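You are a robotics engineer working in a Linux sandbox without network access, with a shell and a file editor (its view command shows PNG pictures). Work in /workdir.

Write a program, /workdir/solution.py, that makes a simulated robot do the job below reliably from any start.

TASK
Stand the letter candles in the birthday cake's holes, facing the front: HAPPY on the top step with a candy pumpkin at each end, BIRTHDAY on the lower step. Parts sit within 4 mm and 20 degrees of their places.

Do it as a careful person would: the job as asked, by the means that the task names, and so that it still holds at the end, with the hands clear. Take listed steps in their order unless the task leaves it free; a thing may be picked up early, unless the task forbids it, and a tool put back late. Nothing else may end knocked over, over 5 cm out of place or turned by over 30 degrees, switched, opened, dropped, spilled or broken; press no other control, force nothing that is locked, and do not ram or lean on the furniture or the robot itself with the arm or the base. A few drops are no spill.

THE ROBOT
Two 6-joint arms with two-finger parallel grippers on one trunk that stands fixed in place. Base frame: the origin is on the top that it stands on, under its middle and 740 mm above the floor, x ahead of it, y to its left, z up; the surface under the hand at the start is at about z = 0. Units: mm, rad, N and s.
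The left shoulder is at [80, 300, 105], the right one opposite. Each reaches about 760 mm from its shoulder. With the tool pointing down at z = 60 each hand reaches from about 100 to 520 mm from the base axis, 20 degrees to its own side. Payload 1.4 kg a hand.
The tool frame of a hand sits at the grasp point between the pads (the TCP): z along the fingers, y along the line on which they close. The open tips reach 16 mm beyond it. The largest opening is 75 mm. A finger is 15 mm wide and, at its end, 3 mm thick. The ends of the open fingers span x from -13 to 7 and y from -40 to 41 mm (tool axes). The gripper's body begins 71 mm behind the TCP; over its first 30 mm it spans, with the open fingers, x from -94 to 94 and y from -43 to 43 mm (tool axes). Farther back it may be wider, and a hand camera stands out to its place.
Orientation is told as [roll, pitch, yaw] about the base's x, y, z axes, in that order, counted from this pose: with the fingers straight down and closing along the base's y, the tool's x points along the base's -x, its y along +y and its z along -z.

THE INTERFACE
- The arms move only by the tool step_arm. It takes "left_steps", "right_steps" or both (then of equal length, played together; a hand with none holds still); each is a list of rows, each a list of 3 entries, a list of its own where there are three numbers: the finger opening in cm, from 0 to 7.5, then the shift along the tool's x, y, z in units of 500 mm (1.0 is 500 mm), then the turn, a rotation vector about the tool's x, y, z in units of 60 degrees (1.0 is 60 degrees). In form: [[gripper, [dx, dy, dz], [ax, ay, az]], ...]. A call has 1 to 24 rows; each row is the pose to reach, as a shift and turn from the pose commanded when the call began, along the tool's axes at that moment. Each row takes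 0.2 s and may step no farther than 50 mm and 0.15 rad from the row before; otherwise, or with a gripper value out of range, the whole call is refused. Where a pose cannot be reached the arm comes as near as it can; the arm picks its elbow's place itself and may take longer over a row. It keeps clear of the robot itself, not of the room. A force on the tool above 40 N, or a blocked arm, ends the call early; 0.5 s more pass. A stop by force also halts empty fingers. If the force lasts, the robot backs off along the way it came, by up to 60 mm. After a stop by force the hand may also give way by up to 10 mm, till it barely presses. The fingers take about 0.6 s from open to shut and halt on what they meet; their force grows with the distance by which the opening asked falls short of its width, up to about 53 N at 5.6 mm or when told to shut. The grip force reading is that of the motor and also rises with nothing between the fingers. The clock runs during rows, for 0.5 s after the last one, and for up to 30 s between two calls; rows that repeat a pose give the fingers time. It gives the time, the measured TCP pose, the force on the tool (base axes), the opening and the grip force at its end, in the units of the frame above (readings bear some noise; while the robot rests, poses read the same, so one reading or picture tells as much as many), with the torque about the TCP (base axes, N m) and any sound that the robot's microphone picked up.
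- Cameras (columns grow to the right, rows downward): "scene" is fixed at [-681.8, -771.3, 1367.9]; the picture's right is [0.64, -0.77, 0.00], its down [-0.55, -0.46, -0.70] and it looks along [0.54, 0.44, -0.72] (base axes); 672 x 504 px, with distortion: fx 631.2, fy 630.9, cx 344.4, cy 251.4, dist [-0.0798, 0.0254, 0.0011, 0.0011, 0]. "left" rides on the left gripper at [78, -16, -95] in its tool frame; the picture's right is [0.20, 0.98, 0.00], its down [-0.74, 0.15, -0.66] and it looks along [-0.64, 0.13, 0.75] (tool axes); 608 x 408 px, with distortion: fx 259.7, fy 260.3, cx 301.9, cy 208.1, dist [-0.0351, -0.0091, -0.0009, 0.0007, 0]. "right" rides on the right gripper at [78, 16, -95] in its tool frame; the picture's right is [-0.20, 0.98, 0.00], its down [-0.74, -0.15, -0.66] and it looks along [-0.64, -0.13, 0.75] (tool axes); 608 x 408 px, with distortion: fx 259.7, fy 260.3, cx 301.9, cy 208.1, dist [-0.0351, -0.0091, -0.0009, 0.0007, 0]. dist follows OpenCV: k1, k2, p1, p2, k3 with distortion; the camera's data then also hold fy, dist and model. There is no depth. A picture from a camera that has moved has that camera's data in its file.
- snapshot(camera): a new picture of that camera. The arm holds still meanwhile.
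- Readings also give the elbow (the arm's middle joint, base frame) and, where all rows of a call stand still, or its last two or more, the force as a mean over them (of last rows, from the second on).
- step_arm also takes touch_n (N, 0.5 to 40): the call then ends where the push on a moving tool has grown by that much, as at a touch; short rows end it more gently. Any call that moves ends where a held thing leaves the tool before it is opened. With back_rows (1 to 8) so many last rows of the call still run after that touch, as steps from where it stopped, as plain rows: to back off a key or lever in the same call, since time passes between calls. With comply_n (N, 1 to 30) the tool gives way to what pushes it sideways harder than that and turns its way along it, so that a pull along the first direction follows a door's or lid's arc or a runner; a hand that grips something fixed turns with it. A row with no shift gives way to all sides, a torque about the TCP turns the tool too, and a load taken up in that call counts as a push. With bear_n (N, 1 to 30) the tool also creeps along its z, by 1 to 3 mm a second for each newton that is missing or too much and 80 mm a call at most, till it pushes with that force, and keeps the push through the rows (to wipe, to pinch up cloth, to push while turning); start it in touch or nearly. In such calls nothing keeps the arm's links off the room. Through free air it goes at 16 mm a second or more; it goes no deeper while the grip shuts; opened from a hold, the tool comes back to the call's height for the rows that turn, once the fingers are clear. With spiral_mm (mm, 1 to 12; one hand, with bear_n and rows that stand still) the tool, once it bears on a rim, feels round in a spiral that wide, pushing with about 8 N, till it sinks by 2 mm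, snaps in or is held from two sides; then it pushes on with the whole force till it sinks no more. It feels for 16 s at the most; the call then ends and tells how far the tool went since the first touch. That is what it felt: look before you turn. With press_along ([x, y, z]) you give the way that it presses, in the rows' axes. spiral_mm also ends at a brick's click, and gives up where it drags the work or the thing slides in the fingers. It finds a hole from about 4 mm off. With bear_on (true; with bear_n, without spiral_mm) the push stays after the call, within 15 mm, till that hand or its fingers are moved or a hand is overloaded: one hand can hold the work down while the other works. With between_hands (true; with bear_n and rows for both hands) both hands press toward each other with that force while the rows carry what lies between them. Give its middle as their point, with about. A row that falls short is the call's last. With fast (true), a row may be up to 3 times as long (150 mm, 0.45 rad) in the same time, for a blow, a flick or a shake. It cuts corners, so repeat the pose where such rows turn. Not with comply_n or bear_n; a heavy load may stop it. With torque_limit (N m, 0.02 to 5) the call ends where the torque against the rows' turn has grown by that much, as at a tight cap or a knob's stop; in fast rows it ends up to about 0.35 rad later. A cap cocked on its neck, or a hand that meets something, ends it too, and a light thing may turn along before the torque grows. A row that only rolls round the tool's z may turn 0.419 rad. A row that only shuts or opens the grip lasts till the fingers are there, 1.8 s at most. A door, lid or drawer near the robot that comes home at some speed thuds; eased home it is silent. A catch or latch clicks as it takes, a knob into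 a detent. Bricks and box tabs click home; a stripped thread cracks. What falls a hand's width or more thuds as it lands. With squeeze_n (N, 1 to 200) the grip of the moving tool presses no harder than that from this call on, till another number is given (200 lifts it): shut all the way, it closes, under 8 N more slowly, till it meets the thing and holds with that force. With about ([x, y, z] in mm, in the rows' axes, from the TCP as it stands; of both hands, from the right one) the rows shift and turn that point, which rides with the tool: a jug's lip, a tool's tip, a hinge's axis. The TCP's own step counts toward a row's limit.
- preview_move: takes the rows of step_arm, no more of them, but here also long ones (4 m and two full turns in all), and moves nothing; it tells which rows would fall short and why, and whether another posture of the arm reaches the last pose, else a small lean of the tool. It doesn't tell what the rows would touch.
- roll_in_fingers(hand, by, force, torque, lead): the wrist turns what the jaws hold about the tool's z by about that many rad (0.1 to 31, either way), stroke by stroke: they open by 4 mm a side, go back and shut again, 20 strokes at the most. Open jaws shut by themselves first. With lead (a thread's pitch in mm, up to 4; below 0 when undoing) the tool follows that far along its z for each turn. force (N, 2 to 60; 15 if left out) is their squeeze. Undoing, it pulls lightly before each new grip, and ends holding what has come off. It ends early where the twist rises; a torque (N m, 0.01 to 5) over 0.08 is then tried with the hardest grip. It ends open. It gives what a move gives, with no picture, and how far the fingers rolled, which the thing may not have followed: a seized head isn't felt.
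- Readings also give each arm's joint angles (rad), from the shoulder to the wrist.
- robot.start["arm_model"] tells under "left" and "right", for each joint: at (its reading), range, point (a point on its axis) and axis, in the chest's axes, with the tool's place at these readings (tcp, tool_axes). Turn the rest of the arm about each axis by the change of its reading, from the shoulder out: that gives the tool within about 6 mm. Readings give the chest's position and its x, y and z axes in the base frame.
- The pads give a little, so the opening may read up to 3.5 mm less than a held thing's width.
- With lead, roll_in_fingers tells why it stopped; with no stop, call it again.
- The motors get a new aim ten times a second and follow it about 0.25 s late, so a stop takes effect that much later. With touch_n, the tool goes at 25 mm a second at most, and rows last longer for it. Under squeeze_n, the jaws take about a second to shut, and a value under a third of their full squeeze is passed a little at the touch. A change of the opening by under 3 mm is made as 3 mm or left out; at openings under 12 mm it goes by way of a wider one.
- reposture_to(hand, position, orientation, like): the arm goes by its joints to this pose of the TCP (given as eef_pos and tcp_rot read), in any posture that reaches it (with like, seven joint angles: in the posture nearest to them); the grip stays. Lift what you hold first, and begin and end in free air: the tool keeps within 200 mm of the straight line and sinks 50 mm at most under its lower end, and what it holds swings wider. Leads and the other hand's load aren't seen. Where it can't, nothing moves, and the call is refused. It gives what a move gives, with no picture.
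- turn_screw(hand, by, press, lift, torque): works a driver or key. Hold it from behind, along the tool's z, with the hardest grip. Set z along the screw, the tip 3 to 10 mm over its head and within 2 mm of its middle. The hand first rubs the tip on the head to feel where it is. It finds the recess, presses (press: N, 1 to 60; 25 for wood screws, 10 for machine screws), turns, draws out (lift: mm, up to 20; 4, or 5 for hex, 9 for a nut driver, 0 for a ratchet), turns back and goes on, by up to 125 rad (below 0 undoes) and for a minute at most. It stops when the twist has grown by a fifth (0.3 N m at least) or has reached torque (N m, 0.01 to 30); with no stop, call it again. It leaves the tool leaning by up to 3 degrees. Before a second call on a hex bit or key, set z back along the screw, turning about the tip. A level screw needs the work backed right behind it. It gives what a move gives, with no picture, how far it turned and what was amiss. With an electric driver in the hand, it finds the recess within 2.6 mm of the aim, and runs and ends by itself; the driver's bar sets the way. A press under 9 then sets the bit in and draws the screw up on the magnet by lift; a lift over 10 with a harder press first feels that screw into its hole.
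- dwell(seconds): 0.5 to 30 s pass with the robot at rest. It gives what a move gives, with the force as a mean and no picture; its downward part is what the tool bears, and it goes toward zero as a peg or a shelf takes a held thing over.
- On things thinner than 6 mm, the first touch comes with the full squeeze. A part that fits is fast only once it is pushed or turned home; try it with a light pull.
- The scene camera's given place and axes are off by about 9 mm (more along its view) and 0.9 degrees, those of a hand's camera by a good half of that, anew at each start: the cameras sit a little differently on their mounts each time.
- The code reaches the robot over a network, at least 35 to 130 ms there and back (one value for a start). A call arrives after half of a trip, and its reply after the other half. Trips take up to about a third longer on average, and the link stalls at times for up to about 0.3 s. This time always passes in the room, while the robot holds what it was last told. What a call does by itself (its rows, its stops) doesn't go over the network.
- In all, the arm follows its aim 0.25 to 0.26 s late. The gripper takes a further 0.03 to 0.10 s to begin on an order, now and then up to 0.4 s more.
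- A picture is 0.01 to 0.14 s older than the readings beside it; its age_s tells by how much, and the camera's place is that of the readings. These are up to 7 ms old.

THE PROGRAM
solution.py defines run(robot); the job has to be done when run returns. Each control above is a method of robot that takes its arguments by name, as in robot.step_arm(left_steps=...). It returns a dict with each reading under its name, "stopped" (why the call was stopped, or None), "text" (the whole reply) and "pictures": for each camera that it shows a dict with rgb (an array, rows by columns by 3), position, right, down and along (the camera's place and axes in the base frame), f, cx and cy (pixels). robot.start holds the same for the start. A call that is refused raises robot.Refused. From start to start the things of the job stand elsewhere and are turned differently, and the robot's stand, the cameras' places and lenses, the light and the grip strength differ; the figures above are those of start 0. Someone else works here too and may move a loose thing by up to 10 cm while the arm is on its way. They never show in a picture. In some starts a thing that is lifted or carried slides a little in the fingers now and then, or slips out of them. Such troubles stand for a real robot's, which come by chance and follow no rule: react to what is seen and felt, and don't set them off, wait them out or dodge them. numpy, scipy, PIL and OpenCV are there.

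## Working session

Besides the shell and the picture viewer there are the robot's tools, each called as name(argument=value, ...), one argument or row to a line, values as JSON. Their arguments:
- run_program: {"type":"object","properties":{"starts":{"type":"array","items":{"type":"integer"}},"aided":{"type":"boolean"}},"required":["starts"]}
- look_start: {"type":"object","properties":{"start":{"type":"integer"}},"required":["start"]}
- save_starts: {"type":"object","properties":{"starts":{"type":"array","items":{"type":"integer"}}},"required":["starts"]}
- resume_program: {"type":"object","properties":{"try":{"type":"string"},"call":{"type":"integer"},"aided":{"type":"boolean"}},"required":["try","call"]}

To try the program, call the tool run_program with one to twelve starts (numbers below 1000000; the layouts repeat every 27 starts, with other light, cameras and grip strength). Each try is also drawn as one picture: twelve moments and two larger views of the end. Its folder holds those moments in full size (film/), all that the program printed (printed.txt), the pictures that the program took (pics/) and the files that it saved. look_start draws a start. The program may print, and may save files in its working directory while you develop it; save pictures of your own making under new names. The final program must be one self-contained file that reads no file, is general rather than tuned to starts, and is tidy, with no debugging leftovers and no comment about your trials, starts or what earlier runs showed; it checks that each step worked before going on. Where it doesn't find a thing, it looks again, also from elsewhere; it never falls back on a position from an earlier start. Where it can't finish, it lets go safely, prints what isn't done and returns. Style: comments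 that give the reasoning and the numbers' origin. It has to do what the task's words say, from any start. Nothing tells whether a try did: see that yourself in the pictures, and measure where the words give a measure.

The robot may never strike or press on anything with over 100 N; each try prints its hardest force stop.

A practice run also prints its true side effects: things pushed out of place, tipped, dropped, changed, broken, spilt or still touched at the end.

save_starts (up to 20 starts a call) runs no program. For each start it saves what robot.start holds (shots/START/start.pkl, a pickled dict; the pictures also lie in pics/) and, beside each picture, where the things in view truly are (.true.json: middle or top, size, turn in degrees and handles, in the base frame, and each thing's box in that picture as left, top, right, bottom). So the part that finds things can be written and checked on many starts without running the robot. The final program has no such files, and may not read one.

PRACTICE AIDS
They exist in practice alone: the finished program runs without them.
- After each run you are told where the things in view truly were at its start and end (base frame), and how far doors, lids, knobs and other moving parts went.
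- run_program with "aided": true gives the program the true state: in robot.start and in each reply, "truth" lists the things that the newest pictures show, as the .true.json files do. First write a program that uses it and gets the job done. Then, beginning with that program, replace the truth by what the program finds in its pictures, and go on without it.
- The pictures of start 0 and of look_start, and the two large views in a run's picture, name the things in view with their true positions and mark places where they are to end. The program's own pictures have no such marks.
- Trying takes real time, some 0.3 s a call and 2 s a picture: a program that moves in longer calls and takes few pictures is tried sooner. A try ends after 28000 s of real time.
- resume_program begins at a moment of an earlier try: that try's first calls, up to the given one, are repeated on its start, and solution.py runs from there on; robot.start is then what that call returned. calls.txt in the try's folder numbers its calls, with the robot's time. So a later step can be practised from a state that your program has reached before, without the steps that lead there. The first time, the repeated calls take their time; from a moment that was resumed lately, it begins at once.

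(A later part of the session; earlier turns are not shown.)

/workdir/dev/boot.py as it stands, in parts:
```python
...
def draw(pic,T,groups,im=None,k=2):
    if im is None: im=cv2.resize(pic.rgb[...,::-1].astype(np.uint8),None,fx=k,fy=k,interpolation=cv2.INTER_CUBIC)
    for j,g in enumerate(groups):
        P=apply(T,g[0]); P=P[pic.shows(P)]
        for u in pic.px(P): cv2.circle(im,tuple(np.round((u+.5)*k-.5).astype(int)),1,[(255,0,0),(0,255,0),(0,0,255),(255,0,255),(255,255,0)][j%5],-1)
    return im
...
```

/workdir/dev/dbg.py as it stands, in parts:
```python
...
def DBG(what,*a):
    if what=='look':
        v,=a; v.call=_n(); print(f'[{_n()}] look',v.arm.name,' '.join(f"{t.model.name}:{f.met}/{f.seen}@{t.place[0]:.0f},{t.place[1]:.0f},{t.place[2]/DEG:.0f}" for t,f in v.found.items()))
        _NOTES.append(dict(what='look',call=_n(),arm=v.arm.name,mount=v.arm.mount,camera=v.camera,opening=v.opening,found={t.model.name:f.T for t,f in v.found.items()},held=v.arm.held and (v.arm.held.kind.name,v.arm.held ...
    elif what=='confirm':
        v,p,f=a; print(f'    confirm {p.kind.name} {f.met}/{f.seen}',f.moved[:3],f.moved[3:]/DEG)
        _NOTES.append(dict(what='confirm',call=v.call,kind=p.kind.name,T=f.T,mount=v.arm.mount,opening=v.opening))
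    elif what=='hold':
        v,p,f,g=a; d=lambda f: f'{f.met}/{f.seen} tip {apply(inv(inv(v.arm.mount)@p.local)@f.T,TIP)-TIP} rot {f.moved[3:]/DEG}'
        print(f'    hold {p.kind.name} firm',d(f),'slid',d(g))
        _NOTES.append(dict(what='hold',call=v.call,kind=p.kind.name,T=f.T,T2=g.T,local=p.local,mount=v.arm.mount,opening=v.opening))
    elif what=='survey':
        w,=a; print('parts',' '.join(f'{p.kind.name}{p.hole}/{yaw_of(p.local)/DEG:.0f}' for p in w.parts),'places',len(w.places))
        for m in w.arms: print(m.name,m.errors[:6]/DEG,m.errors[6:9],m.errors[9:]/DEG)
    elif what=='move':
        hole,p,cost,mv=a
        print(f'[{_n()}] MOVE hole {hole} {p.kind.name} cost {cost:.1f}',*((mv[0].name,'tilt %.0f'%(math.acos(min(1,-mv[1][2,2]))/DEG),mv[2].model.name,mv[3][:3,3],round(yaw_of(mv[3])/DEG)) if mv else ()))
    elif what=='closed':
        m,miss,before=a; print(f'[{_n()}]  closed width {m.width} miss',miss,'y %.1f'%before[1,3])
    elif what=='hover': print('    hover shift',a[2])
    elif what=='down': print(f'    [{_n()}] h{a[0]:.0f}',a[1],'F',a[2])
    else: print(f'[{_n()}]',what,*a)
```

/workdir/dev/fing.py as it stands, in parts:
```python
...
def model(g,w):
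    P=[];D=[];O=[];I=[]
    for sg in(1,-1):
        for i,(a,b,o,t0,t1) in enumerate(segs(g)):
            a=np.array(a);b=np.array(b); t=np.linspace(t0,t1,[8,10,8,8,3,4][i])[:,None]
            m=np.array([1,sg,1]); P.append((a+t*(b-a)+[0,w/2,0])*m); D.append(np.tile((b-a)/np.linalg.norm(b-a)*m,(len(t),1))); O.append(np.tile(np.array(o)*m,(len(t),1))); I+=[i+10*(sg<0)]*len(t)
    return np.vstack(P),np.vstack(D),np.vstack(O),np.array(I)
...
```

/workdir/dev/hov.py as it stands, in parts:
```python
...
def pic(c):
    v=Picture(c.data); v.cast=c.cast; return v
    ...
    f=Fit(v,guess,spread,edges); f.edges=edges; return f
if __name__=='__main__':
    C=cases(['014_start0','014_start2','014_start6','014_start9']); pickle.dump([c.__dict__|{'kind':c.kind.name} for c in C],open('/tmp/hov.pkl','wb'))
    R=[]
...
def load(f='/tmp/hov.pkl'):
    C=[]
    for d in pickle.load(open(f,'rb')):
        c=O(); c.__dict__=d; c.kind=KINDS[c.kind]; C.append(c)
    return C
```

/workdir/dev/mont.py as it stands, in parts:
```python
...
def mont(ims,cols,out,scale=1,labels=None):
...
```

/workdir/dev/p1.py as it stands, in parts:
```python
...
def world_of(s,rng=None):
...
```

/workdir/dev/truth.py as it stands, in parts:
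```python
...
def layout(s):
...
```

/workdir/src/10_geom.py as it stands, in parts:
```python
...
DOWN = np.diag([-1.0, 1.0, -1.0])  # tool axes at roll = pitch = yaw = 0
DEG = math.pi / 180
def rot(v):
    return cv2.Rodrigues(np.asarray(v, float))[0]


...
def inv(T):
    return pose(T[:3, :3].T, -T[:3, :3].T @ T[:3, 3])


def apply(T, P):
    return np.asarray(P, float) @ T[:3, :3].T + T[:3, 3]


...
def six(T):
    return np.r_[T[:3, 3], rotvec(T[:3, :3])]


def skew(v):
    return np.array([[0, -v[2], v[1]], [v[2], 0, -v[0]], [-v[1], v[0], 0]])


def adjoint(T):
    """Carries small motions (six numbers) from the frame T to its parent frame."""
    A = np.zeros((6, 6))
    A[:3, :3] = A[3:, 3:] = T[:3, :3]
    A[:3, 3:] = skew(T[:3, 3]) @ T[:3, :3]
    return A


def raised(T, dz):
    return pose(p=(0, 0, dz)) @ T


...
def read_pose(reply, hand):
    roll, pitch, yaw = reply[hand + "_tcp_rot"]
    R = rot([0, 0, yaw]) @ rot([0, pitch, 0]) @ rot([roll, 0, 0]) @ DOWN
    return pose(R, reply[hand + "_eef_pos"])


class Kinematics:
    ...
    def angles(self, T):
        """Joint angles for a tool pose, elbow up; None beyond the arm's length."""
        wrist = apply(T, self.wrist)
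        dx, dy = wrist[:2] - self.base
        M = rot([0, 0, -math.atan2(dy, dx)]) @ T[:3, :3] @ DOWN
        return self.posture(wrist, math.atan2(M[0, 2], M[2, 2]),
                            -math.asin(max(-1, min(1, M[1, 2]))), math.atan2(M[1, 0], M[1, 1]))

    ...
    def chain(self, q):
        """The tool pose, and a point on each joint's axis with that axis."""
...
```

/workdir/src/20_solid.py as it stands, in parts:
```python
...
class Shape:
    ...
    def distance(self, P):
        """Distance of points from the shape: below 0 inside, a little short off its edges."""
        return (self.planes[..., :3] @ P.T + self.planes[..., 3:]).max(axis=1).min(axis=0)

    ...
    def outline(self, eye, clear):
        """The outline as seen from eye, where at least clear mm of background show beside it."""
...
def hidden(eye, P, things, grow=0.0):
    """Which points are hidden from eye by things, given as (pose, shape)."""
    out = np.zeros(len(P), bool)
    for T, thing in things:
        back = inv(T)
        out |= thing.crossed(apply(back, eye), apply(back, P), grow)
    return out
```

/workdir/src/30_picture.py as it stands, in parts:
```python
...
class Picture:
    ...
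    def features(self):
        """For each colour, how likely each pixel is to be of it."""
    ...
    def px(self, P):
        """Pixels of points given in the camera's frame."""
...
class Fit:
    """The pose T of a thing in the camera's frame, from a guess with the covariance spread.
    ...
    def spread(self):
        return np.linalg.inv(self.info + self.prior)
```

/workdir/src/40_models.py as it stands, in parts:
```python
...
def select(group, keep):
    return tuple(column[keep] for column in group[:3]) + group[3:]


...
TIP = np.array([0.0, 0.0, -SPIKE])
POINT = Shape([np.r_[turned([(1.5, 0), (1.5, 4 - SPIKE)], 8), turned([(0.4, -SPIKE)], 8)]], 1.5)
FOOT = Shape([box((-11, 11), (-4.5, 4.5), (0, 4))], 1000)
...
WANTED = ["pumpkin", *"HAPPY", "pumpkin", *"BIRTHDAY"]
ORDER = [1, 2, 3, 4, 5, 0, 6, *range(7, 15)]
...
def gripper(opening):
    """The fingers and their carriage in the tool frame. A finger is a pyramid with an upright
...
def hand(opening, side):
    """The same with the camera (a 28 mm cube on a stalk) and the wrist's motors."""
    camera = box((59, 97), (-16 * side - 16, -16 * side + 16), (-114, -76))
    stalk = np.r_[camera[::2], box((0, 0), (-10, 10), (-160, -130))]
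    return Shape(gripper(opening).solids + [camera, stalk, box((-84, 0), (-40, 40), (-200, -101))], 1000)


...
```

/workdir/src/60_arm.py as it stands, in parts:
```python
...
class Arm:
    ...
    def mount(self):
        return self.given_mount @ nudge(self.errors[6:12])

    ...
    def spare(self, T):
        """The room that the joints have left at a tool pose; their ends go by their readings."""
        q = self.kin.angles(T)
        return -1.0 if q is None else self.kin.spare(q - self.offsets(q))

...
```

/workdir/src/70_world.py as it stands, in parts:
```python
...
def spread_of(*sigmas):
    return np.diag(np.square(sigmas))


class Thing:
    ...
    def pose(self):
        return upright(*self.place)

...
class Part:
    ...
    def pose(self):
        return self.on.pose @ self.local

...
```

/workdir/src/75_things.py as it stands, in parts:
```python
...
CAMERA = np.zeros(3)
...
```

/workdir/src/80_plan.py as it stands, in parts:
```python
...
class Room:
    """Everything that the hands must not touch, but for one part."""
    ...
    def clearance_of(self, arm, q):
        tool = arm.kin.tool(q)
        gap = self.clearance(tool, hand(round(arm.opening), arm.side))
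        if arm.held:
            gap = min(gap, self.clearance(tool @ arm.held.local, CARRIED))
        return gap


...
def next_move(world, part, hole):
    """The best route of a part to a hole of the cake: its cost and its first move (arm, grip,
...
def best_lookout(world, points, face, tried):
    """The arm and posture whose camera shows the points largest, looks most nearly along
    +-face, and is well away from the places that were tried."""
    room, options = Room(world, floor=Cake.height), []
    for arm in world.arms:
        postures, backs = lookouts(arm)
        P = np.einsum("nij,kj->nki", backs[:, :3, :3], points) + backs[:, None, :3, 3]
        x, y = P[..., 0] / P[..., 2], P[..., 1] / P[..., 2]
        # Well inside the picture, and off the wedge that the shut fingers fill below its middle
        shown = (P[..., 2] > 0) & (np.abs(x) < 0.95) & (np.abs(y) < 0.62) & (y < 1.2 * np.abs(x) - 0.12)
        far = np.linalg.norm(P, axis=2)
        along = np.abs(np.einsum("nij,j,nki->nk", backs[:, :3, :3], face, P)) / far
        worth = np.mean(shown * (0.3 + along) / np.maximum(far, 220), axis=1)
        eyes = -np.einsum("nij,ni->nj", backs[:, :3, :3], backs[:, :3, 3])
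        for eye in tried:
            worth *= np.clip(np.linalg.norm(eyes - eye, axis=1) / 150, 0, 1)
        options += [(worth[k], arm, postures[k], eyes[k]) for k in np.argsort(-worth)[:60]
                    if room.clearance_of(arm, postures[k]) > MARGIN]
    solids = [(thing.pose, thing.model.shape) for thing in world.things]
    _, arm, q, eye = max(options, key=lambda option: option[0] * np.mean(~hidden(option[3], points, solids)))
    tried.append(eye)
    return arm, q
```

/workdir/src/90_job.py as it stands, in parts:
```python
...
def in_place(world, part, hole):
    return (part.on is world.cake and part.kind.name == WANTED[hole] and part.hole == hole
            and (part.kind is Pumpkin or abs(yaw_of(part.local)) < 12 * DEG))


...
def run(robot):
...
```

```bash
cd /workdir/dev && cat > t11.py <<'EOF'
from hov import *
C=load(); R=[]; logs={}
for c in C:
    if c.tilt>6: continue
    if c.run not in logs: logs[c.run]=(pickle.load(open(f'/workdir/runs/{c.run}/log.pkl','rb')),[int(x) for x in re.findall(r'\[(\d+)\]  closed',open(f'/workdir/runs/{c.run}/printed.txt').read())])
    L,cl=logs[c.run]; i=max(j for j in cl if j<c.call)
    a,b=read_pose(L[i-1][2],c.arm),read_pose(L[i][2],c.arm)
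    g=inv(c.mount)@c.local
    e=apply(inv(c.cake)@g,[0,0,c.cz])-c.true; e=(inv(g)@c.cake)[:3,:3]@e   # in the part's frame
    s=np.sign((inv(g)[:3,3])[0]) if c.kind is not Pumpkin else 0
    cen=apply(c.local,[0,0,c.cz]); d=c.local[:3,:3].T@(apply(inv(a)@b,cen)-cen)
    eye=inv(g)[:3,3]*(1,1,0); eye/=np.linalg.norm(eye)
    R.append([e@eye,e[2],d@eye,d[2],six(inv(a)@b)[4]/DEG,c.grip])
R=np.array(R); np.set_printoptions(precision=2); print(R.mean(0),R.std(0)); print(np.corrcoef(R.T)); print(R[:30])
EOF
export OMP_NUM_THREADS=1; python t11.py
```

```text
[-0.7  -0.67 -0.27 -0.67 -0.06 23.48] [1.41 1.14 0.53 0.9  0.14 7.33]
[[ 1.    0.51 -0.02 -0.08  0.04  0.04]
 [ 0.51  1.   -0.09  0.12  0.05  0.09]
 [-0.02 -0.09  1.   -0.26  0.46  0.04]
 [-0.08  0.12 -0.26  1.   -0.19  0.05]
 [ 0.04  0.05  0.46 -0.19  1.   -0.07]
 [ 0.04  0.09  0.04  0.05 -0.07  1.  ]]
[[-1.24 -1.21 -0.78  0.38 -0.01 20.  ]
 [-1.22 -2.96 -0.08 -1.09 -0.   20.  ]
 [-0.84 -2.47 -0.62 -0.93  0.08 20.  ]
 [-0.77 -2.13 -0.94 -1.64 -0.1  20.  ]
 [-1.7  -1.33 -0.4  -0.64 -0.12 26.  ]
 [-0.88 -0.99  0.67 -1.39  0.12 20.  ]
 [-0.1   1.06 -1.58 -0.92 -0.29 14.  ]
 [ 1.25  1.04 -0.91  0.38 -0.12 20.  ]
 [-0.38  0.33 -0.42 -1.64 -0.11 20.  ]
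 [ 0.15  1.33 -0.1  -1.07  0.01 20.  ]
 [-1.96  0.89 -1.   -0.46 -0.11 20.  ]
 [ 0.89  0.71  0.07 -0.01 -0.01 26.  ]
 [-1.39 -1.   -0.28 -1.21 -0.17 26.  ]
 [-2.57 -2.57 -0.18 -0.58 -0.23 26.  ]
 [ 0.16 -1.01 -0.27 -0.3   0.   20.  ]
 [ 0.51 -0.63 -0.19 -1.29 -0.11 20.  ]
 [-0.96 -0.56  0.38  0.04  0.   26.  ]
 [-2.14 -1.32 -0.13  1.76  0.01 20.  ]
 [-0.81  0.21 -0.09 -0.59 -0.11 14.  ]
 [-0.45 -0.73  0.34 -0.93  0.11 20.  ]
 [-2.99 -2.63 -0.5  -1.36 -0.11 32.  ]
 [-1.05 -0.7  -1.11 -0.13 -0.17 20.  ]
 [-0.96 -1.23  0.12 -2.61  0.   26.  ]
 [-1.62  0.08  0.2  -0.62  0.06 20.  ]
 [-1.59 -1.27 -0.53  0.15 -0.05 26.  ]
 [ 0.67  0.2  -0.51  0.22  0.12 20.  ]
 [-0.55 -0.83  0.71 -1.65 -0.18 26.  ]
 [-1.   -0.22 -0.5  -0.32  0.   20.  ]
 [-2.72 -2.31 -0.57  0.31 -0.24 26.  ]
 [-0.51 -1.65 -0.4  -1.08 -0.34 20.  ]]
```

```bash
cd /workdir/dev && cat > t12.py <<'EOF'
from hov import *
C=load(); ims=[];lab=[]; seen={}
for c in sorted(C,key=lambda c:(c.kind.name,c.tilt<6)):
    if seen.get((c.kind.name,c.run)) or seen.get(c.kind.name,0)>=(4 if c.kind is Pumpkin else 2): continue
    seen[c.kind.name,c.run]=1; seen[c.kind.name]=seen.get(c.kind.name,0)+1
    v=pic(c); u=v.px(apply(inv(c.mount),[0,0,12])).astype(int)
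    im=v.rgb[u[1]-75:u[1]+75,u[0]-36:u[0]+36,::-1]; im=(255*(im/255)**0.7).astype(np.uint8)
    ims.append(cv2.resize(im[::-1,::-1],None,fx=3.3,fy=3.3,interpolation=cv2.INTER_CUBIC)); lab.append(f'{c.run[9:]} {c.call} g{c.grip} t{c.tilt}')
mont(ims,8,'/workdir/view/a.png',1,lab)
EOF
export OMP_NUM_THREADS=1; python t12.py
```

```text
(no output)
```

View /workdir/view/a.png

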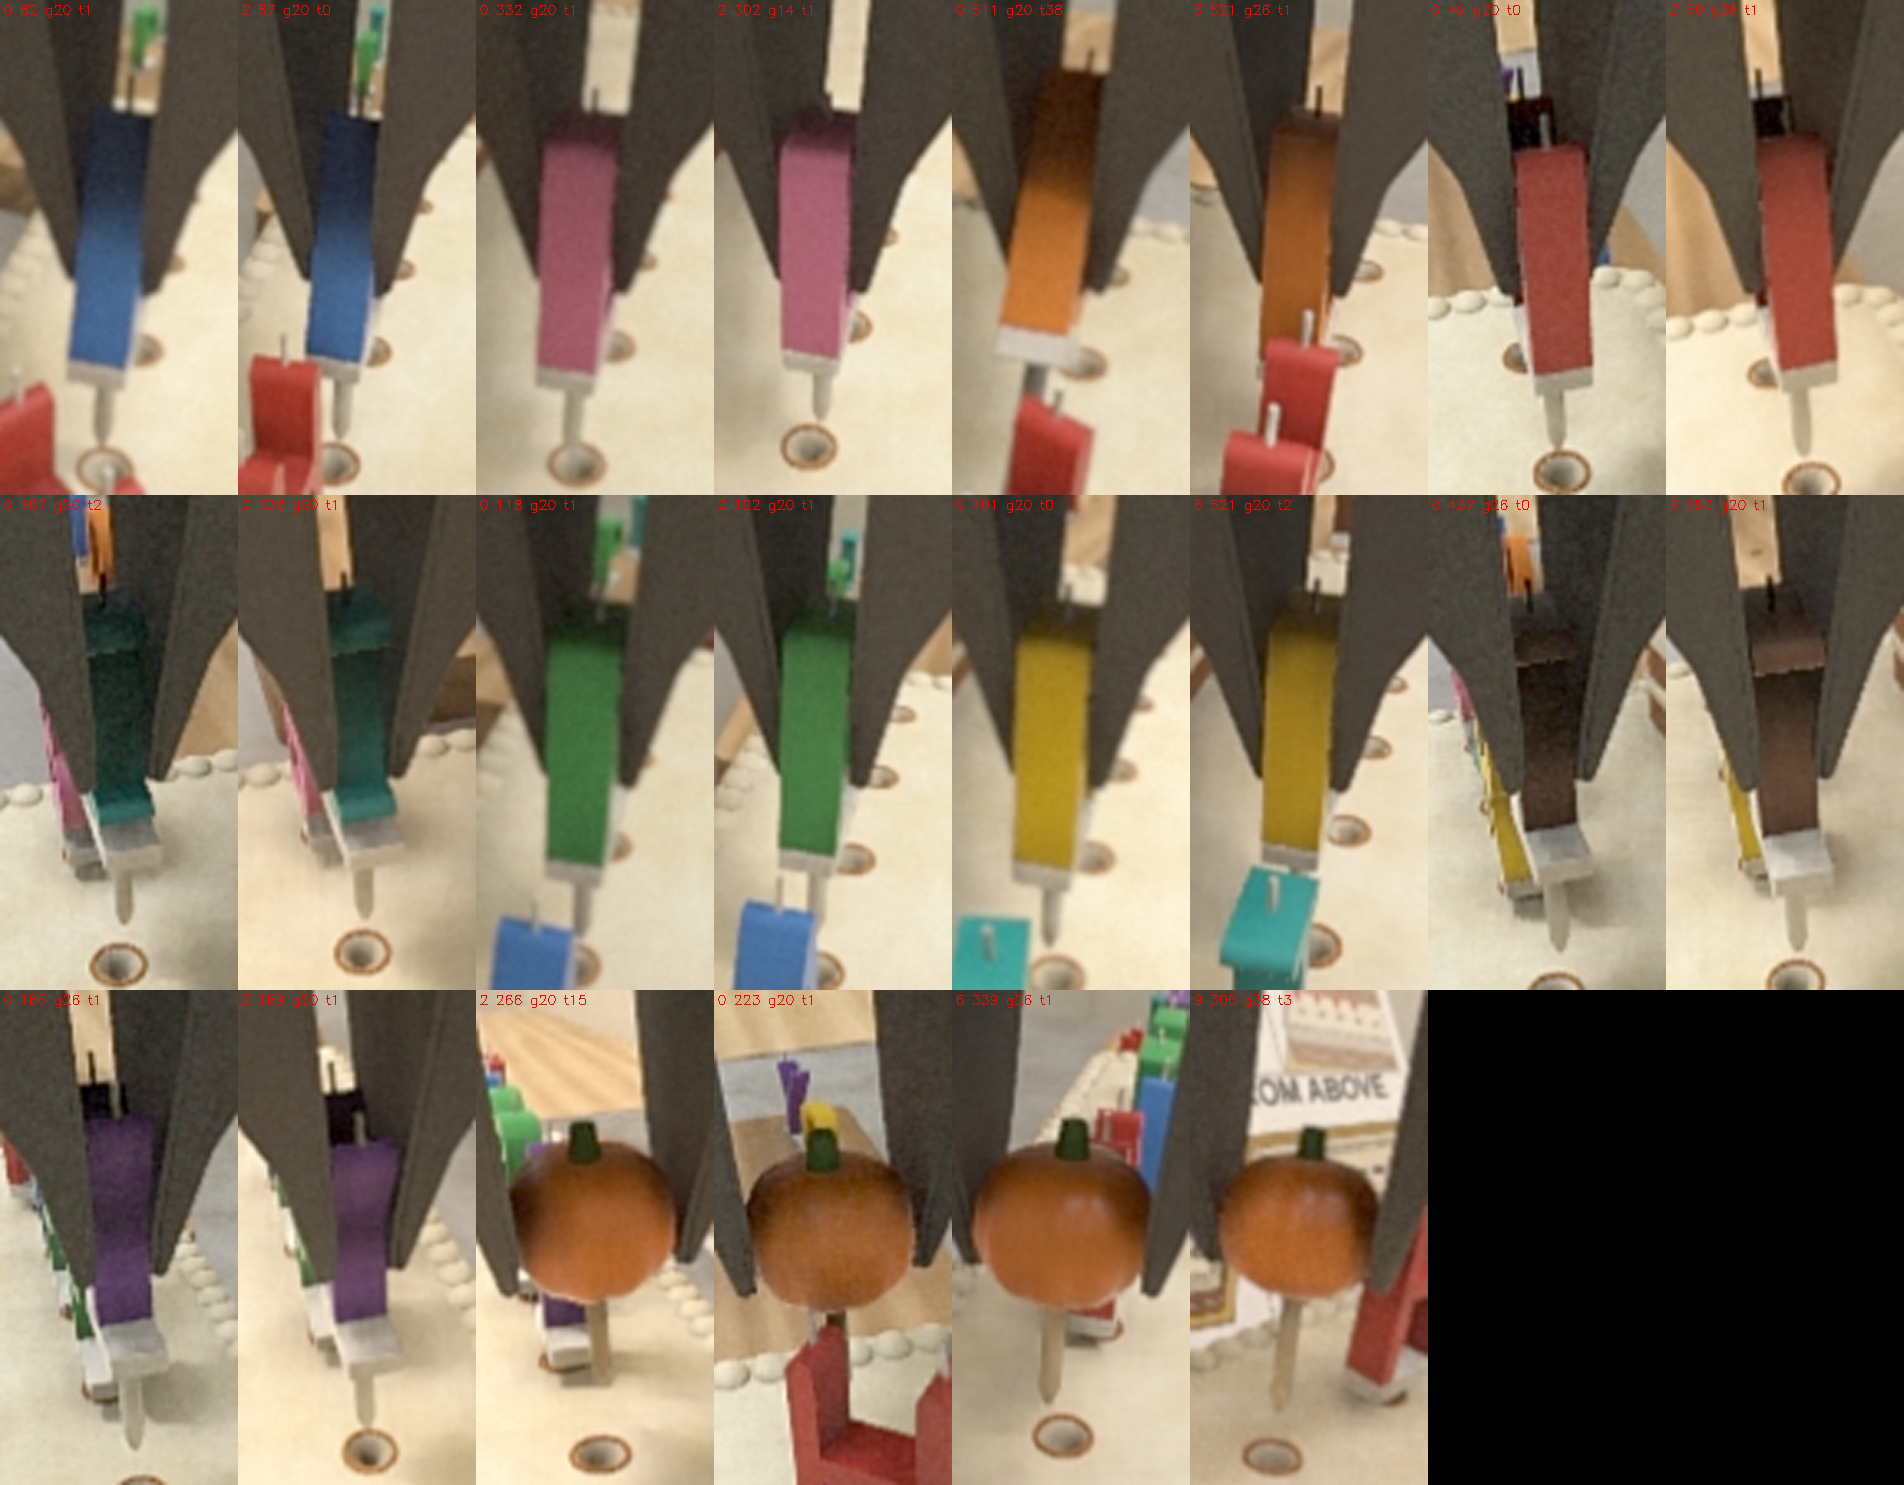

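```bash
cd /workdir/dev && cat > t13.py <<'EOF'
from hov import *
def held_fit(c,v,guess,spread,spike=True):
    tool=inv(c.mount); others=[(tool,gripper(c.opening))]; pieces=c.kind.pieces+[(POINT,'spike')]*spike
    v.features.setdefault('deep',-0.8*np.log(cv2.GaussianBlur(v.rgb,(0,0),0.6).min(2)+8))
    def edges(T):
        eye=inv(T)[:3,3]; groups=[]
        for shape,colour in pieces:
            group=shape.outline(eye,2.5*np.linalg.norm(eye)/v.focal[0])+(colour if shape is POINT else 'deep',)
            own=[(T,o) for o,_ in pieces if o is not shape]+[(T,FOOT)]*(shape is POINT)
            P=apply(T,group[0]); Q=apply(T,group[0]+1.0*group[2])
            groups.append(select(group,~hidden(CAMERA,3*Q,others,0.3)&~hidden(CAMERA,P,others,0.3)&~hidden(CAMERA,P,own,-0.1)))
        return groups
    f=Fit(v,guess,spread,edges); f.edges=edges; return f
if __name__=='__main__':
  C=load(); R=[]; ims=[];lab=[]
  for c in C:
    if c.tilt>6: continue
    v=pic(c); g=inv(c.mount)@c.local; A=adjoint(inv(c.local)@pose(p=(0,0,10)))
    ray=inv(c.cake)[:3,:3]@apply(g,[0,0,0]); ray/=np.linalg.norm(ray); row=[]
    fs=[held_fit(c,v,g,A@spread_of(s,.3,s,.5*DEG,r*DEG,.5*DEG)@A.T) for s,r in((3,.5),(4,10))]
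    for T in [g]+[f.T for f in fs]:
        row.append((apply(inv(c.cake)@T,[0,0,c.cz])-c.true)@ray)
    f=fs[1]; rho=six(inv(c.local)@c.mount@f.T); th=(c.local[:3,:3]@rho[3:])[1]/DEG
    r2=inv(f.T)[:3,3]; r2/=np.linalg.norm(r2); J=np.c_[np.eye(3),-skew(TIP)]
    R.append(row+[th]); print(c.run[9:],c.call,c.kind.name[:2],c.grip,np.round(row,1),'th%.1f'%th,'s%.1f'%np.sqrt(r2@J@f.spread@J.T@r2),f'{f.met}/{f.seen}')
    if len(ims)<24 and c.run in('014_start6','014_start2'):
        im=draw(v,f.T,f.edges(f.T),k=4); u=v.px(apply(inv(c.mount),[0,0,12])).astype(int)*4; ims.append(im[u[1]-300:u[1]+280,u[0]-120:u[0]+120][::-1,::-1].copy()); lab.append(f'{c.run[9:]} {c.call}')
  R=np.array(R); print(R.mean(0),R.std(0)); mont(ims,8,'/workdir/view/a.png',1,lab)
EOF
export OMP_NUM_THREADS=1; python t13.py | sed 's/  */ /g' | sort -k3,3 | paste - - -
```

```text
[0.95 0.31 0.57 1.33] [1.59 1.81 1.87 4.88]	0 82 A 20 [2.8 3.7 4.5] th2.5 s0.6 36/46	2 87 A 20 [0.5 1.3 1.5] th2.2 s1.1 37/43
6 122 A 26 [1.5 1. 1. ] th-0.1 s0.6 29/48	6 657 A 38 [2.9 1.9 1.8] th-0.2 s1.4 19/47	6 85 A 20 [1.3 1.1 1.6] th2.7 s1.6 35/40
9 126 A 26 [2.5 2.4 2.7] th2.8 s0.8 22/49	9 678 A 20 [ 1.4 -0.1 0.6] th1.8 s0.7 21/42	9 716 A 20 [3.1 2.2 2.2] th0.3 s1.1 30/43
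9 88 A 8 [2.8 0.5 0. ] th-0.5 s1.2 21/37	0 332 B 20 [0.1 0.3 0.7] th2.7 s1.0 40/54	2 302 B 14 [ 0.4 -0.2 0.8] th3.5 s0.9 36/46
6 414 B 20 [-0.5 -0.6 -0.2] th2.3 s0.9 36/49	9 381 B 0 [-0.2 -0.6 0.3] th8.1 s0.9 23/40	6 621 D 26 [ 0.3 0. -0.9] th4.0 s1.5 21/47
9 605 D 20 [ 0.3 -1.4 -3.2] th-9.6 s0.9 19/43	9 641 D 26 [-3.7 -3.9 -2.7] th1.1 s1.8 24/53	0 470 H 26 [1.7 1.6 1.9] th0.7 s1.4 26/45
0 49 H 20 [1.7 1.9 2. ] th1.8 s1.4 41/49	2 50 H 26 [3.6 4.1 4.2] th0.7 s1.4 39/48	6 47 H 32 [3.8 3.9 1.1] th-4.0 s0.8 43/49
6 586 H 20 [2.9 2.8 3. ] th1.3 s1.4 31/49	9 51 H 38 [0.8 0.6 0.7] th1.1 s0.9 45/51	9 567 H 26 [0.8 0.9 1.4] th-1.4 s1.6 24/45
0 367 I 20 [-0.9 -0.5 0.1] th7.2 s1.0 22/36	2 338 I 20 [0.8 0.4 0.6] th2.0 s1.0 27/40	6 450 I 20 [ 0.5 -0.6 -0.5] th0.9 s0.8 29/44
6 485 I 20 [2.9 3. 3.1] th-0.1 s2.0 24/38	9 415 I 38 [-1.8 -2. -0.6] th-27.9 s1.0 16/38	0 118 P 20 [2.2 2. 2. ] th-0.3 s0.8 35/44
0 152 P 20 [1.9 0.8 2.7] th3.8 s0.9 28/36	2 122 P 20 [-0. 0.3 0.8] th1.9 s1.0 31/43	2 155 P 26 [1.1 0.1 0.7] th3.7 s2.3 18/34
6 160 P 20 [1.2 0.4 0.7] th2.9 s1.3 37/45	6 203 P 26 [2. 0. 2.2] th6.8 s0.8 24/43	6 239 P 20 [-0.6 -1.7 -1.3] th1.0 s1.0 44/45
6 272 P 26 [0.9 0.1 1.5] th5.0 s1.1 24/42	9 159 P 38 [0.5 2. 2.1] th4.1 s1.1 18/41	9 195 P 20 [-1.7 -1.4 0.3] th2.2 s1.4 31/33
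9 236 P 38 [0.7 0.7 1.2] th3.7 s1.2 22/44	0 401 R 20 [ 1. -0.1 0.4] th1.7 s0.7 40/47	6 521 R 20 [2.4 3.2 0.9] th10.0 s1.0 17/45
9 454 R 20 [3.1 0.2 0.2] th-1.8 s1.0 21/43	9 494 R 32 [0.4 0.1 1.9] th4.3 s1.1 20/53	0 437 T 26 [-1.1 -1.2 0.2] th1.9 s1.2 26/40
6 553 T 20 [2.9 0.2 1.4] th4.6 s1.3 28/38	9 530 T 26 [-1.5 -2.3 -1.7] th1.2 s1.5 18/36	0 186 Y 26 [2.2 1.2 2.8] th1.8 s1.5 23/39
2 189 Y 20 [2.5 3.1 2.9] th3.5 s1.8 27/38	6 303 Y 20 [0.9 1.2 1.6] th3.9 s1.1 33/38	6 773 Y 38 [ 1.1 -0.7 -0.8] th1.1 s1.1 27/47
9 270 Y 32 [ 0. -0.1 -0.9] th2.9 s1.7 17/40	0 223 pu 20 [ 1.3 -1.4 -2.4] th5.6 s0.9 31/59	0 263 pu 14 [-0.6 -3.8 -5.1] th-4.1 s0.8 23/58
0 299 pu 20 [-1.6 -2.8 -3.1] th-2.6 s0.8 29/62	6 339 pu 26 [3.5 0.8 0.4] th0.4 s0.9 22/64	6 378 pu 20 [ 1.4 -2.1 -1.9] th1.0 s0.9 20/56
9 306 pu 38 [-1.9 -2.5 -2.5] th0.0 s1.8 31/67	9 343 pu 20 [-0.6 -2.2 -1.9] th1.2 s0.7 34/57	
```

```bash
cd /workdir/dev && cat > t14.py <<'EOF'
from t13 import *
C=load(); R=[]
for c in C[::3]+[c for c in C if c.call in(641,50,82,485)]:
    if c.tilt>6: continue
    v=pic(c); g=inv(c.mount)@c.local; A=adjoint(inv(c.local)@pose(p=(0,0,10)))
    d=apply(g,[0,0,0]); d/=np.linalg.norm(d); ray=inv(c.cake)[:3,:3]@d; row=[]
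    for s in(-4,0,4):
        f=held_fit(c,v,pose(p=s*d)@g,A@spread_of(4,1,4,.5*DEG,.5*DEG,.5*DEG)@A.T)
        row.append((apply(inv(c.cake)@f.T,[0,0,c.cz])-c.true)@ray)
    print(c.run[9:],c.call,c.kind.name[:2],c.grip,'%.1f'%((apply(inv(c.cake)@g,[0,0,c.cz])-c.true)@ray),np.round(row,1),'y %.1f'%(c.mount@f.T@[0,0,20,1])[1])
EOF
export OMP_NUM_THREADS=1; python t14.py | sed 's/  */ /g' | paste - -
```

```text
0 49 H 20 1.7 [-0.1 0.5 4.3] y -0.3	0 152 P 20 1.9 [-1. -0.4 0.8] y 0.4
0 263 pu 14 -0.6 [-8.2 -4. -3.7] y 0.0	0 367 I 20 -0.9 [-1. -0.2 1.7] y -0.6
0 470 H 26 1.7 [-1.6 0.3 3.2] y -0.6	2 87 A 20 0.5 [1.5 1.9 2.2] y 0.5
2 189 Y 20 2.5 [-0.8 3.7 6.9] y -0.7	2 338 I 20 0.8 [-2.6 0.3 3.8] y -0.8
6 122 A 26 1.5 [0.8 1. 1.2] y 0.5	6 239 P 20 -0.6 [-2.1 -1.8 -1.6] y 0.8
6 339 pu 26 3.5 [-7.6 -2. -1.3] y -0.5	6 450 I 20 0.5 [-1.1 -0.8 -0.7] y 0.3
6 553 T 20 2.9 [-0.4 -0. 5.4] y -0.4	6 657 A 38 2.9 [0.7 1.1 2.5] y -0.1
9 88 A 8 2.8 [0.5 0.9 2.2] y 0.7	9 195 P 20 -1.7 [-2.8 -2.2 -0.6] y 0.6
9 306 pu 38 -1.9 [-11.2 -10.9 -2.3] y 0.3	9 415 I 38 -1.8 [-3.1 -1.9 1.2] y -0.7
9 530 T 26 -1.5 [-4.2 -3.3 -0.6] y -0.6	9 641 D 26 -3.7 [-0.6 -0.3 -0. ] y -1.1
0 82 A 20 2.8 [3.5 3.7 3.9] y -0.0	2 50 H 26 3.6 [2.2 4.8 6.8] y -0.9
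6 485 I 20 2.9 [-0. 2.5 6.4] y 0.8	9 641 D 26 -3.7 [-0.6 -0.3 -0. ] y -1.1
```

View /workdir/view/a.png

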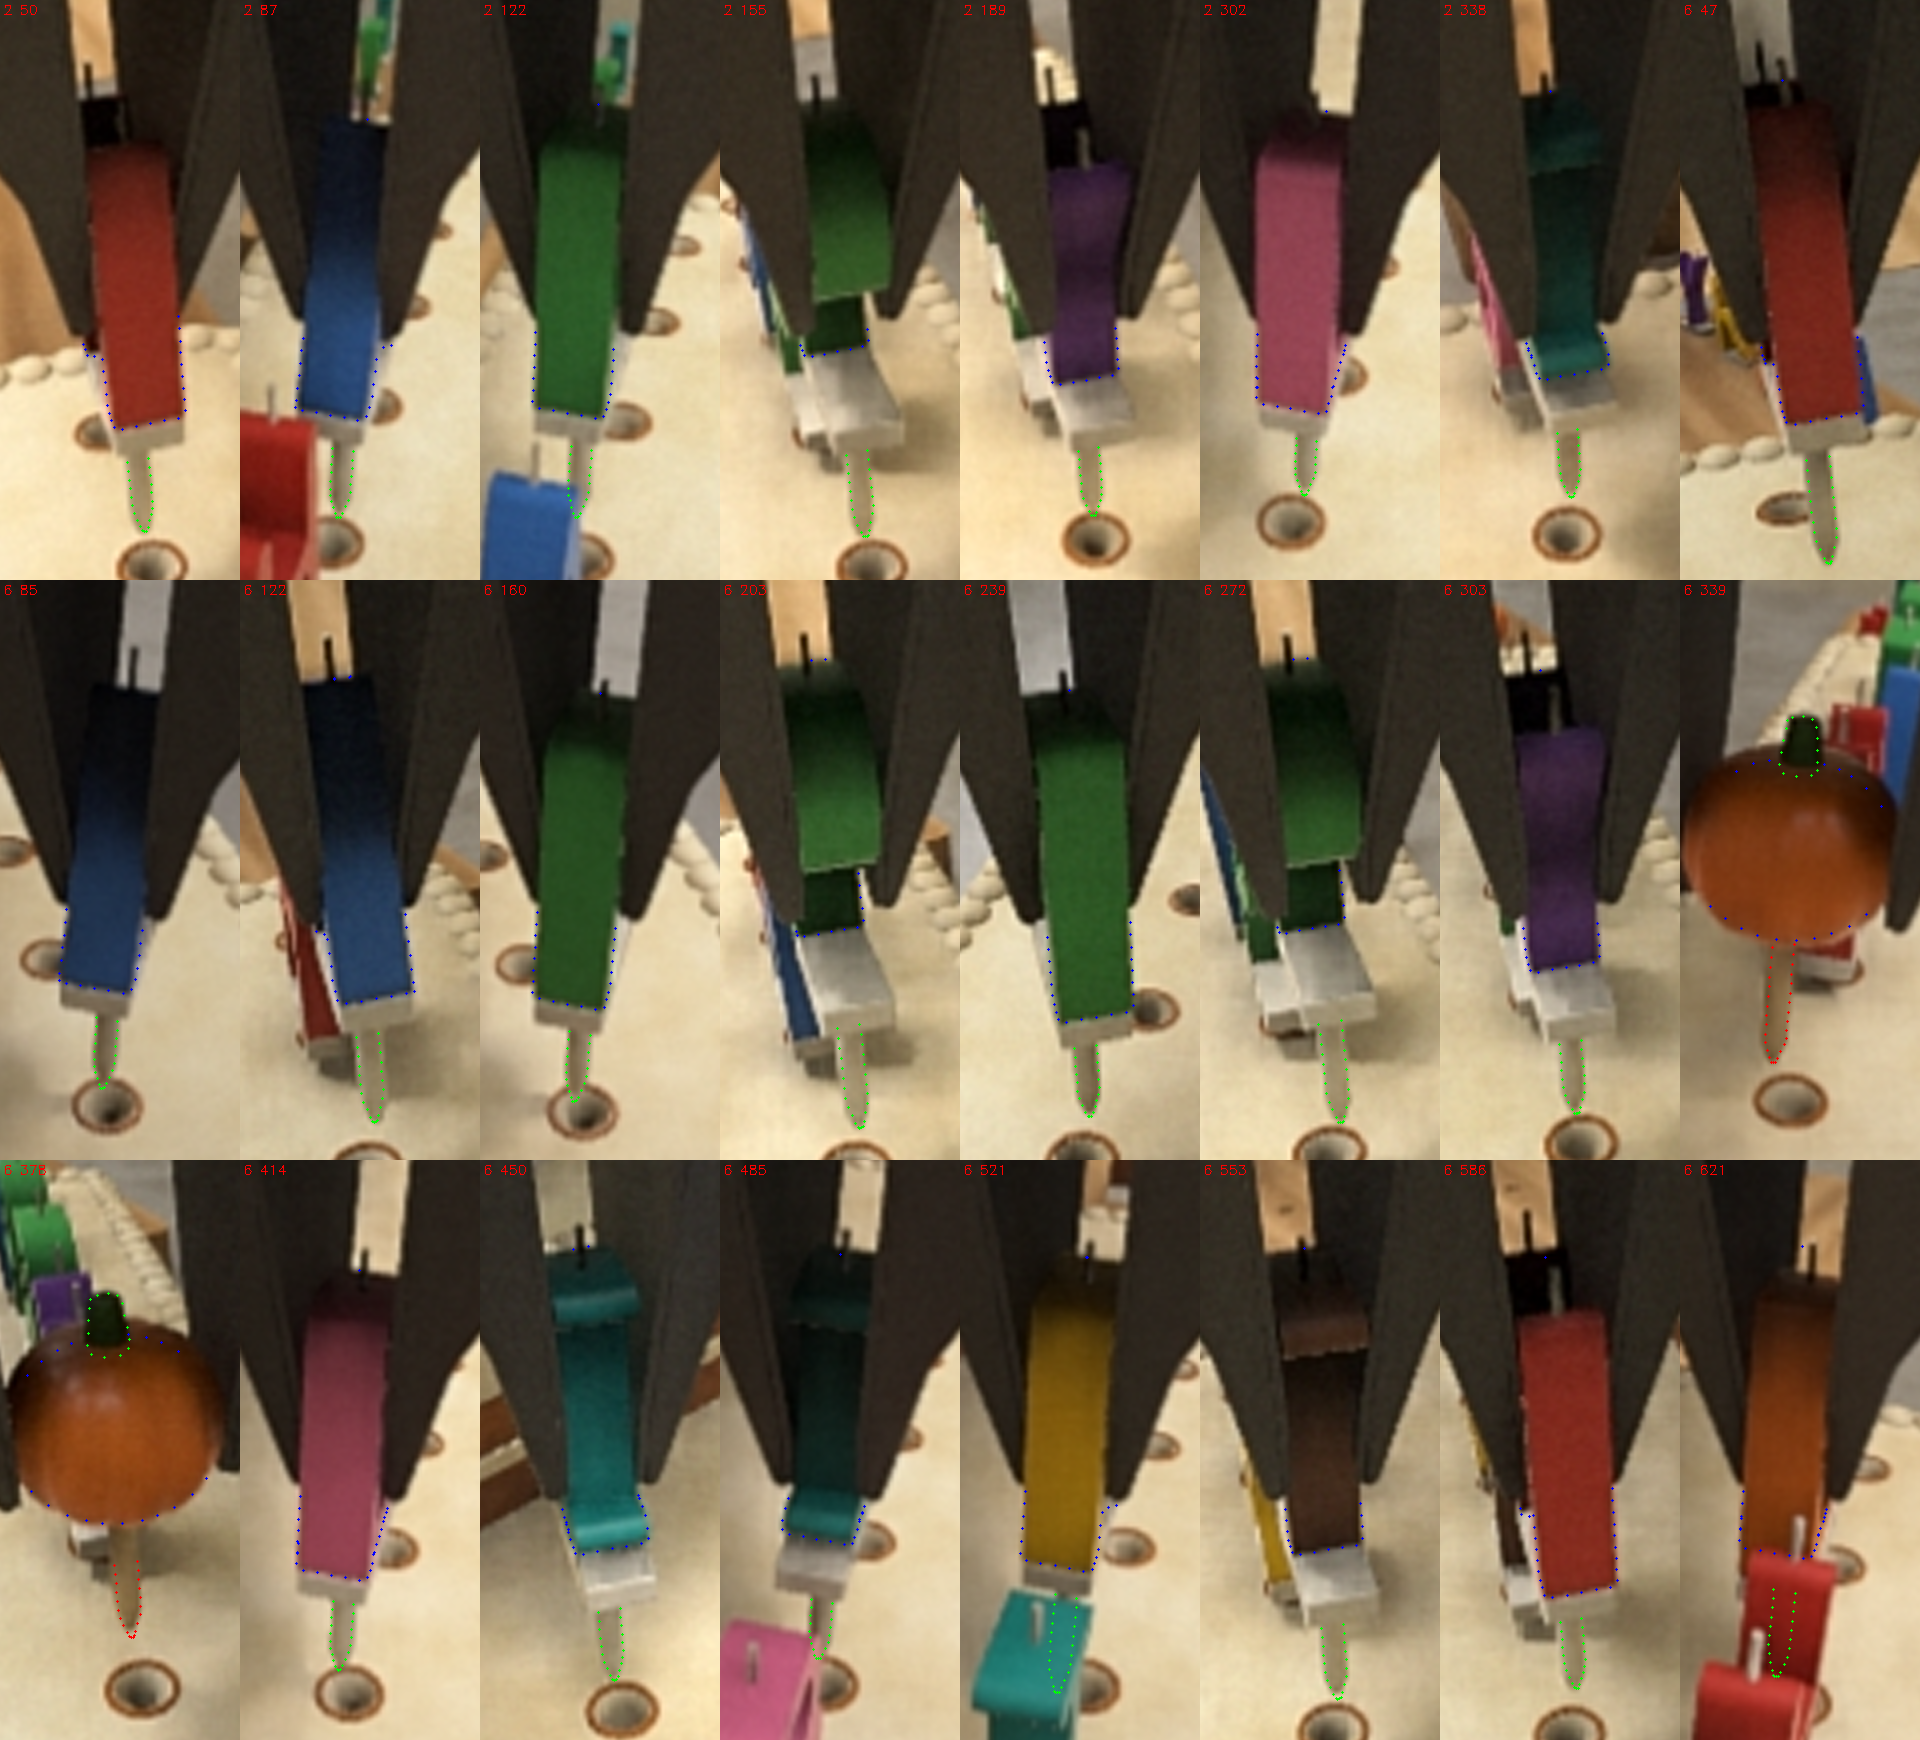

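```bash
cd /workdir/dev && cat p1.py; sed -n 1,200p truth.py | head -40
```

```text
from boot import *
from truth import start
def full_parts(s):
    cake,parts=layout(s); B=blocks_of(parts); out=[]
    for sg,T,names in((1,B[0],'ADBPYR@A'),(-1,B[1],'TH @YHPI')):
        for h,c in zip(Block.holes,names):
            if c==' ': continue
            q=apply(T,h); near=[p for p in parts if p[0]==c and math.hypot(p[1]-q[0],p[2]-q[1])<20]
            out.append(near[0] if near else (c,q[0],q[1],yaw_of(T)/DEG))
    return cake,B,out
def world_of(s,rng=None):
    cake,Bs,parts=full_parts(s); st=start(9); w=World([Arm(R0(st),h) for h in('left','right')])
    if rng is not None:
        for a in w.arms: a.errors[:6]=rng.normal(0,2*DEG,6)
    w.cake.place=w.new_place(upright(cake[0],cake[1],cake[2]*DEG))
    for B in Bs: t=Thing(Block); t.place=w.new_place(B); w.blocks.append(t)
    for c,x,y,yaw in parts:
        t=w.blocks[int(y<cake[1])]; w.parts.append(Part(KINDS['pumpkin' if c=='@' else c],t,inv(t.pose)@upright(x,y,yaw*DEG,28)))
    return w
if __name__=='__main__':
  rng=np.random.default_rng(int(sys.argv[1])) if int(sys.argv[1]) else None
  for s in map(int,sys.argv[2:]):
    w=world_of(s,rng); done=[]; o=''; t0=time.time(); n=0
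    for hole in ORDER:
        cand=[(next_move(w,p,hole),p) for p in w.parts if p.kind.name==WANTED[hole] and p not in done]
        (cost,mv),p=min(cand,key=lambda c:c[0][0]); o+=' '+WANTED[hole][0]+':'
        for k in range(5):
            if not np.isfinite(cost): o+='XXXX'; p.on=w.cake; p.local=pose(p=Cake.holes[hole]); break
            arm,G,th,seat=mv; o+=f'{arm.name[0].upper()}{round(math.acos(min(1,-G[2,2]))/DEG)}'+('b' if th is not w.cake else ''); n+=1
            p.on=th; p.local=seat
            if in_place(w,p,hole): o+='!' if cost>17 and p.kind.name!='pumpkin' else ''; break
            cost,mv=next_move(w,p,hole)
        done.append(p)
    print(s,int(layout(s)[0][2]),n,o,round(time.time()-t0),flush=True)
import json,pickle,numpy as np
def layout(s):
    T={}
    for k in (s%27,s%27+27):
        if k>39: continue
        for c in ['scene','left','right']:
            for t in json.load(open(f'/workdir/shots/{k}/pics/000_{c}.true.json'))['things']: T[(t['name'],tuple(t['centre']))]=t
    cake=[t for t in T.values() if 'cake' in t['name']][0]
    parts=[(t['name'].split()[1].upper() if 'letter' in t['name'] else '@',*t['centre'][:2],t['yaw']) for t in T.values() if 'letter' in t['name'] or 'pumpkin' in t['name']]
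    return (*cake['centre'][:2],cake['yaw']),parts
def start(s): return pickle.load(open(f'/workdir/shots/{s}/start.pkl','rb'))
```

```bash
cd /workdir/dev && cat > p2.py <<'EOF'
from p1 import *
def links(arm,q):
    p=arm.kin.chain(q)[1]; return np.linspace(p[1:4],p[2:5],7).reshape(-1,3)
LIB={}
def lib(arm):
    if arm.name not in LIB:
        Q=[]
        for bearing,radius,z,lean,roll in itertools.product(range(-100,76,10),range(130,620,50),(130,185,240),(5,20,35,50,65),range(-120,121,30)):
            turret=rot([0,0,arm.side*bearing*DEG])
            q=arm.kin.angles(pose(turret@rot([0,-lean*DEG,0])@rot([0,0,roll*DEG])@DOWN,np.r_[arm.kin.base,z]+radius*turret[:,0]))
            if arm.kin.spare(q)>0.12 and q[1]>-35*DEG and abs(q[4])<45*DEG: Q.append(q)
        LIB[arm.name]=np.array(Q),np.array([inv(arm.kin.tool(q)@arm.given_mount) for q in Q]),np.array([links(arm,q) for q in Q])
    return LIB[arm.name]
def observer(w,part,arm,hold,th,seat):
    other=w.arms[1-w.arms.index(arm)]; other.opening=0
    T=raised(th.pose@seat,26); tool=T@hold; q=arm.kin.angles(tool)
    pts=apply(T,[(0,0,-22),(0,0,-26),(-11,0,3),(11,0,3),(0,0,-10)]); face=tool[:3,1]
    Q,backs,LK=lib(other)
    P=np.einsum("nij,kj->nki",backs[:,:3,:3],pts)+backs[:,None,:3,3]
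    x,y=P[...,0]/P[...,2],P[...,1]/P[...,2]
    shown=((P[...,2]>0)&(np.abs(x)<0.95)&(np.abs(y)<0.62)&(y<1.2*np.abs(x)-0.12)).all(1)
    eyes=-np.einsum("nij,ni->nj",backs[:,:3,:3],backs[:,:3,3]); d=pts[0]-eyes; far=np.linalg.norm(d,axis=1); d/=far[:,None]
    own=pts[0]-(tool@arm.given_mount)[:3,3]; own/=np.linalg.norm(own)
    sine=np.linalg.norm(np.cross(d,own),axis=1); along=np.abs(d@face)
    worth=shown*sine*(0.5+0.5*along)/np.maximum(far,200)
    mine=links(arm,q); H=hand(9,arm.side); hp=apply(tool,H.points)
    room=Room(w,part); solids=[(t.pose,t.model.shape) for t in w.things]+[(p.pose,p.kind.bulk) for p in w.parts if p is not part]+[(tool,H)]
    for n,k in enumerate(np.argsort(-worth)[:1500]):
        if worth[k]<=0: break
        if np.linalg.norm(LK[k][:,None]-mine,axis=2).min()<130: continue
        t2=other.kin.tool(Q[k]); H2=hand(0,other.side)
        if min(H.distance(apply(inv(tool),apply(t2,H2.points))).min(),H2.distance(apply(inv(t2),hp)).min(),H.distance(apply(inv(tool),LK[k])).min()-45,H2.distance(apply(inv(t2),mine)).min()-45)<35: continue
        if room.clearance_of(other,Q[k])<30: continue
        if hidden(eyes[k],pts+0.03*(eyes[k]-pts),solids).any(): continue
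        return far[k],sine[k],along[k]
    return 999,0,0
for s in map(int,sys.argv[1:]):
    w=world_of(s); done=[]; o=''; t0=time.time()
    for hole in ORDER:
        cand=[(next_move(w,p,hole),p) for p in w.parts if p.kind.name==WANTED[hole] and p not in done]
        (cost,mv),p=min(cand,key=lambda c:c[0][0])
        for k in range(5):
            if not np.isfinite(cost): break
            arm,G,th,seat=mv; f,sn,al=observer(w,p,arm,G,th,seat); o+=f" {f:.0f}/{sn*9.9:.0f}{al*9.9:.0f}"+('b' if th is not w.cake else '')
            p.on=th; p.local=seat
            if in_place(w,p,hole): break
            cost,mv=next_move(w,p,hole)
        done.append(p)
    print(s,int(layout(s)[0][2]),o,round(time.time()-t0),flush=True)
EOF
export OMP_NUM_THREADS=1; python p2.py 0 2 3 4 > /tmp/a.txt & python p2.py 6 7 9 13 11; wait; cat /tmp/a.txt
```

```text
6 -88  213/108 178/109 218/104 216/108 225/103 223/109 261/1010 208/1010 243/1010 214/108 344/99 227/109 245/1010 223/108 201/106 204/106 273/103b 196/96 395/88b 251/108 38
7 179  260/99 200/88 251/1010 249/109 229/99 281/910 225/98 276/99 381/108 290/99 313/77 243/99 298/910 312/97 285/97 232/97 8
9 -92  221/109 241/109 231/109 182/109 210/109 239/108 206/1010 265/97 229/106 266/107 245/108 229/107 260/1010 241/107 288/1010 202/107 448/109b 198/106 15
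13 -164  182/99 261/109 232/1010 200/1010 207/1010 208/1010 208/99 252/1010 246/99 221/1010 370/97 261/102 221/910 248/910 220/1010 261/102 224/1010 270/104 221/1010 270/107 18
11 -18  229/107 205/1010 204/1010 209/1010 270/107 222/1010 219/910 206/1010 308/88 207/1010 258/98 374/97 234/96 362/97 327/77 252/910 381/107b 275/1010 296/56 21
0 -91  196/107 201/97 206/109 210/108 208/108 204/96 182/97 232/96 222/105 250/105 257/106 248/106 307/98 253/105 233/105 18
2 -93  207/105 227/107 220/108 164/97 229/108 212/108 212/108 257/93 256/106 238/105 247/106 281/98 313/104 310/99 302/107 264/105 10
3 -23  197/107 225/109 203/1010 204/1010 312/88 225/1010 226/1010 209/109 243/106 193/109 232/97 330/87 257/109 389/87 337/77 233/1010 255/1010 367/66 16
4 90  161/107 207/108 203/107 312/107 227/108 239/108 235/108 223/108 267/109 321/106 231/107 256/108b 262/105 295/106 266/105 302/97 13
```

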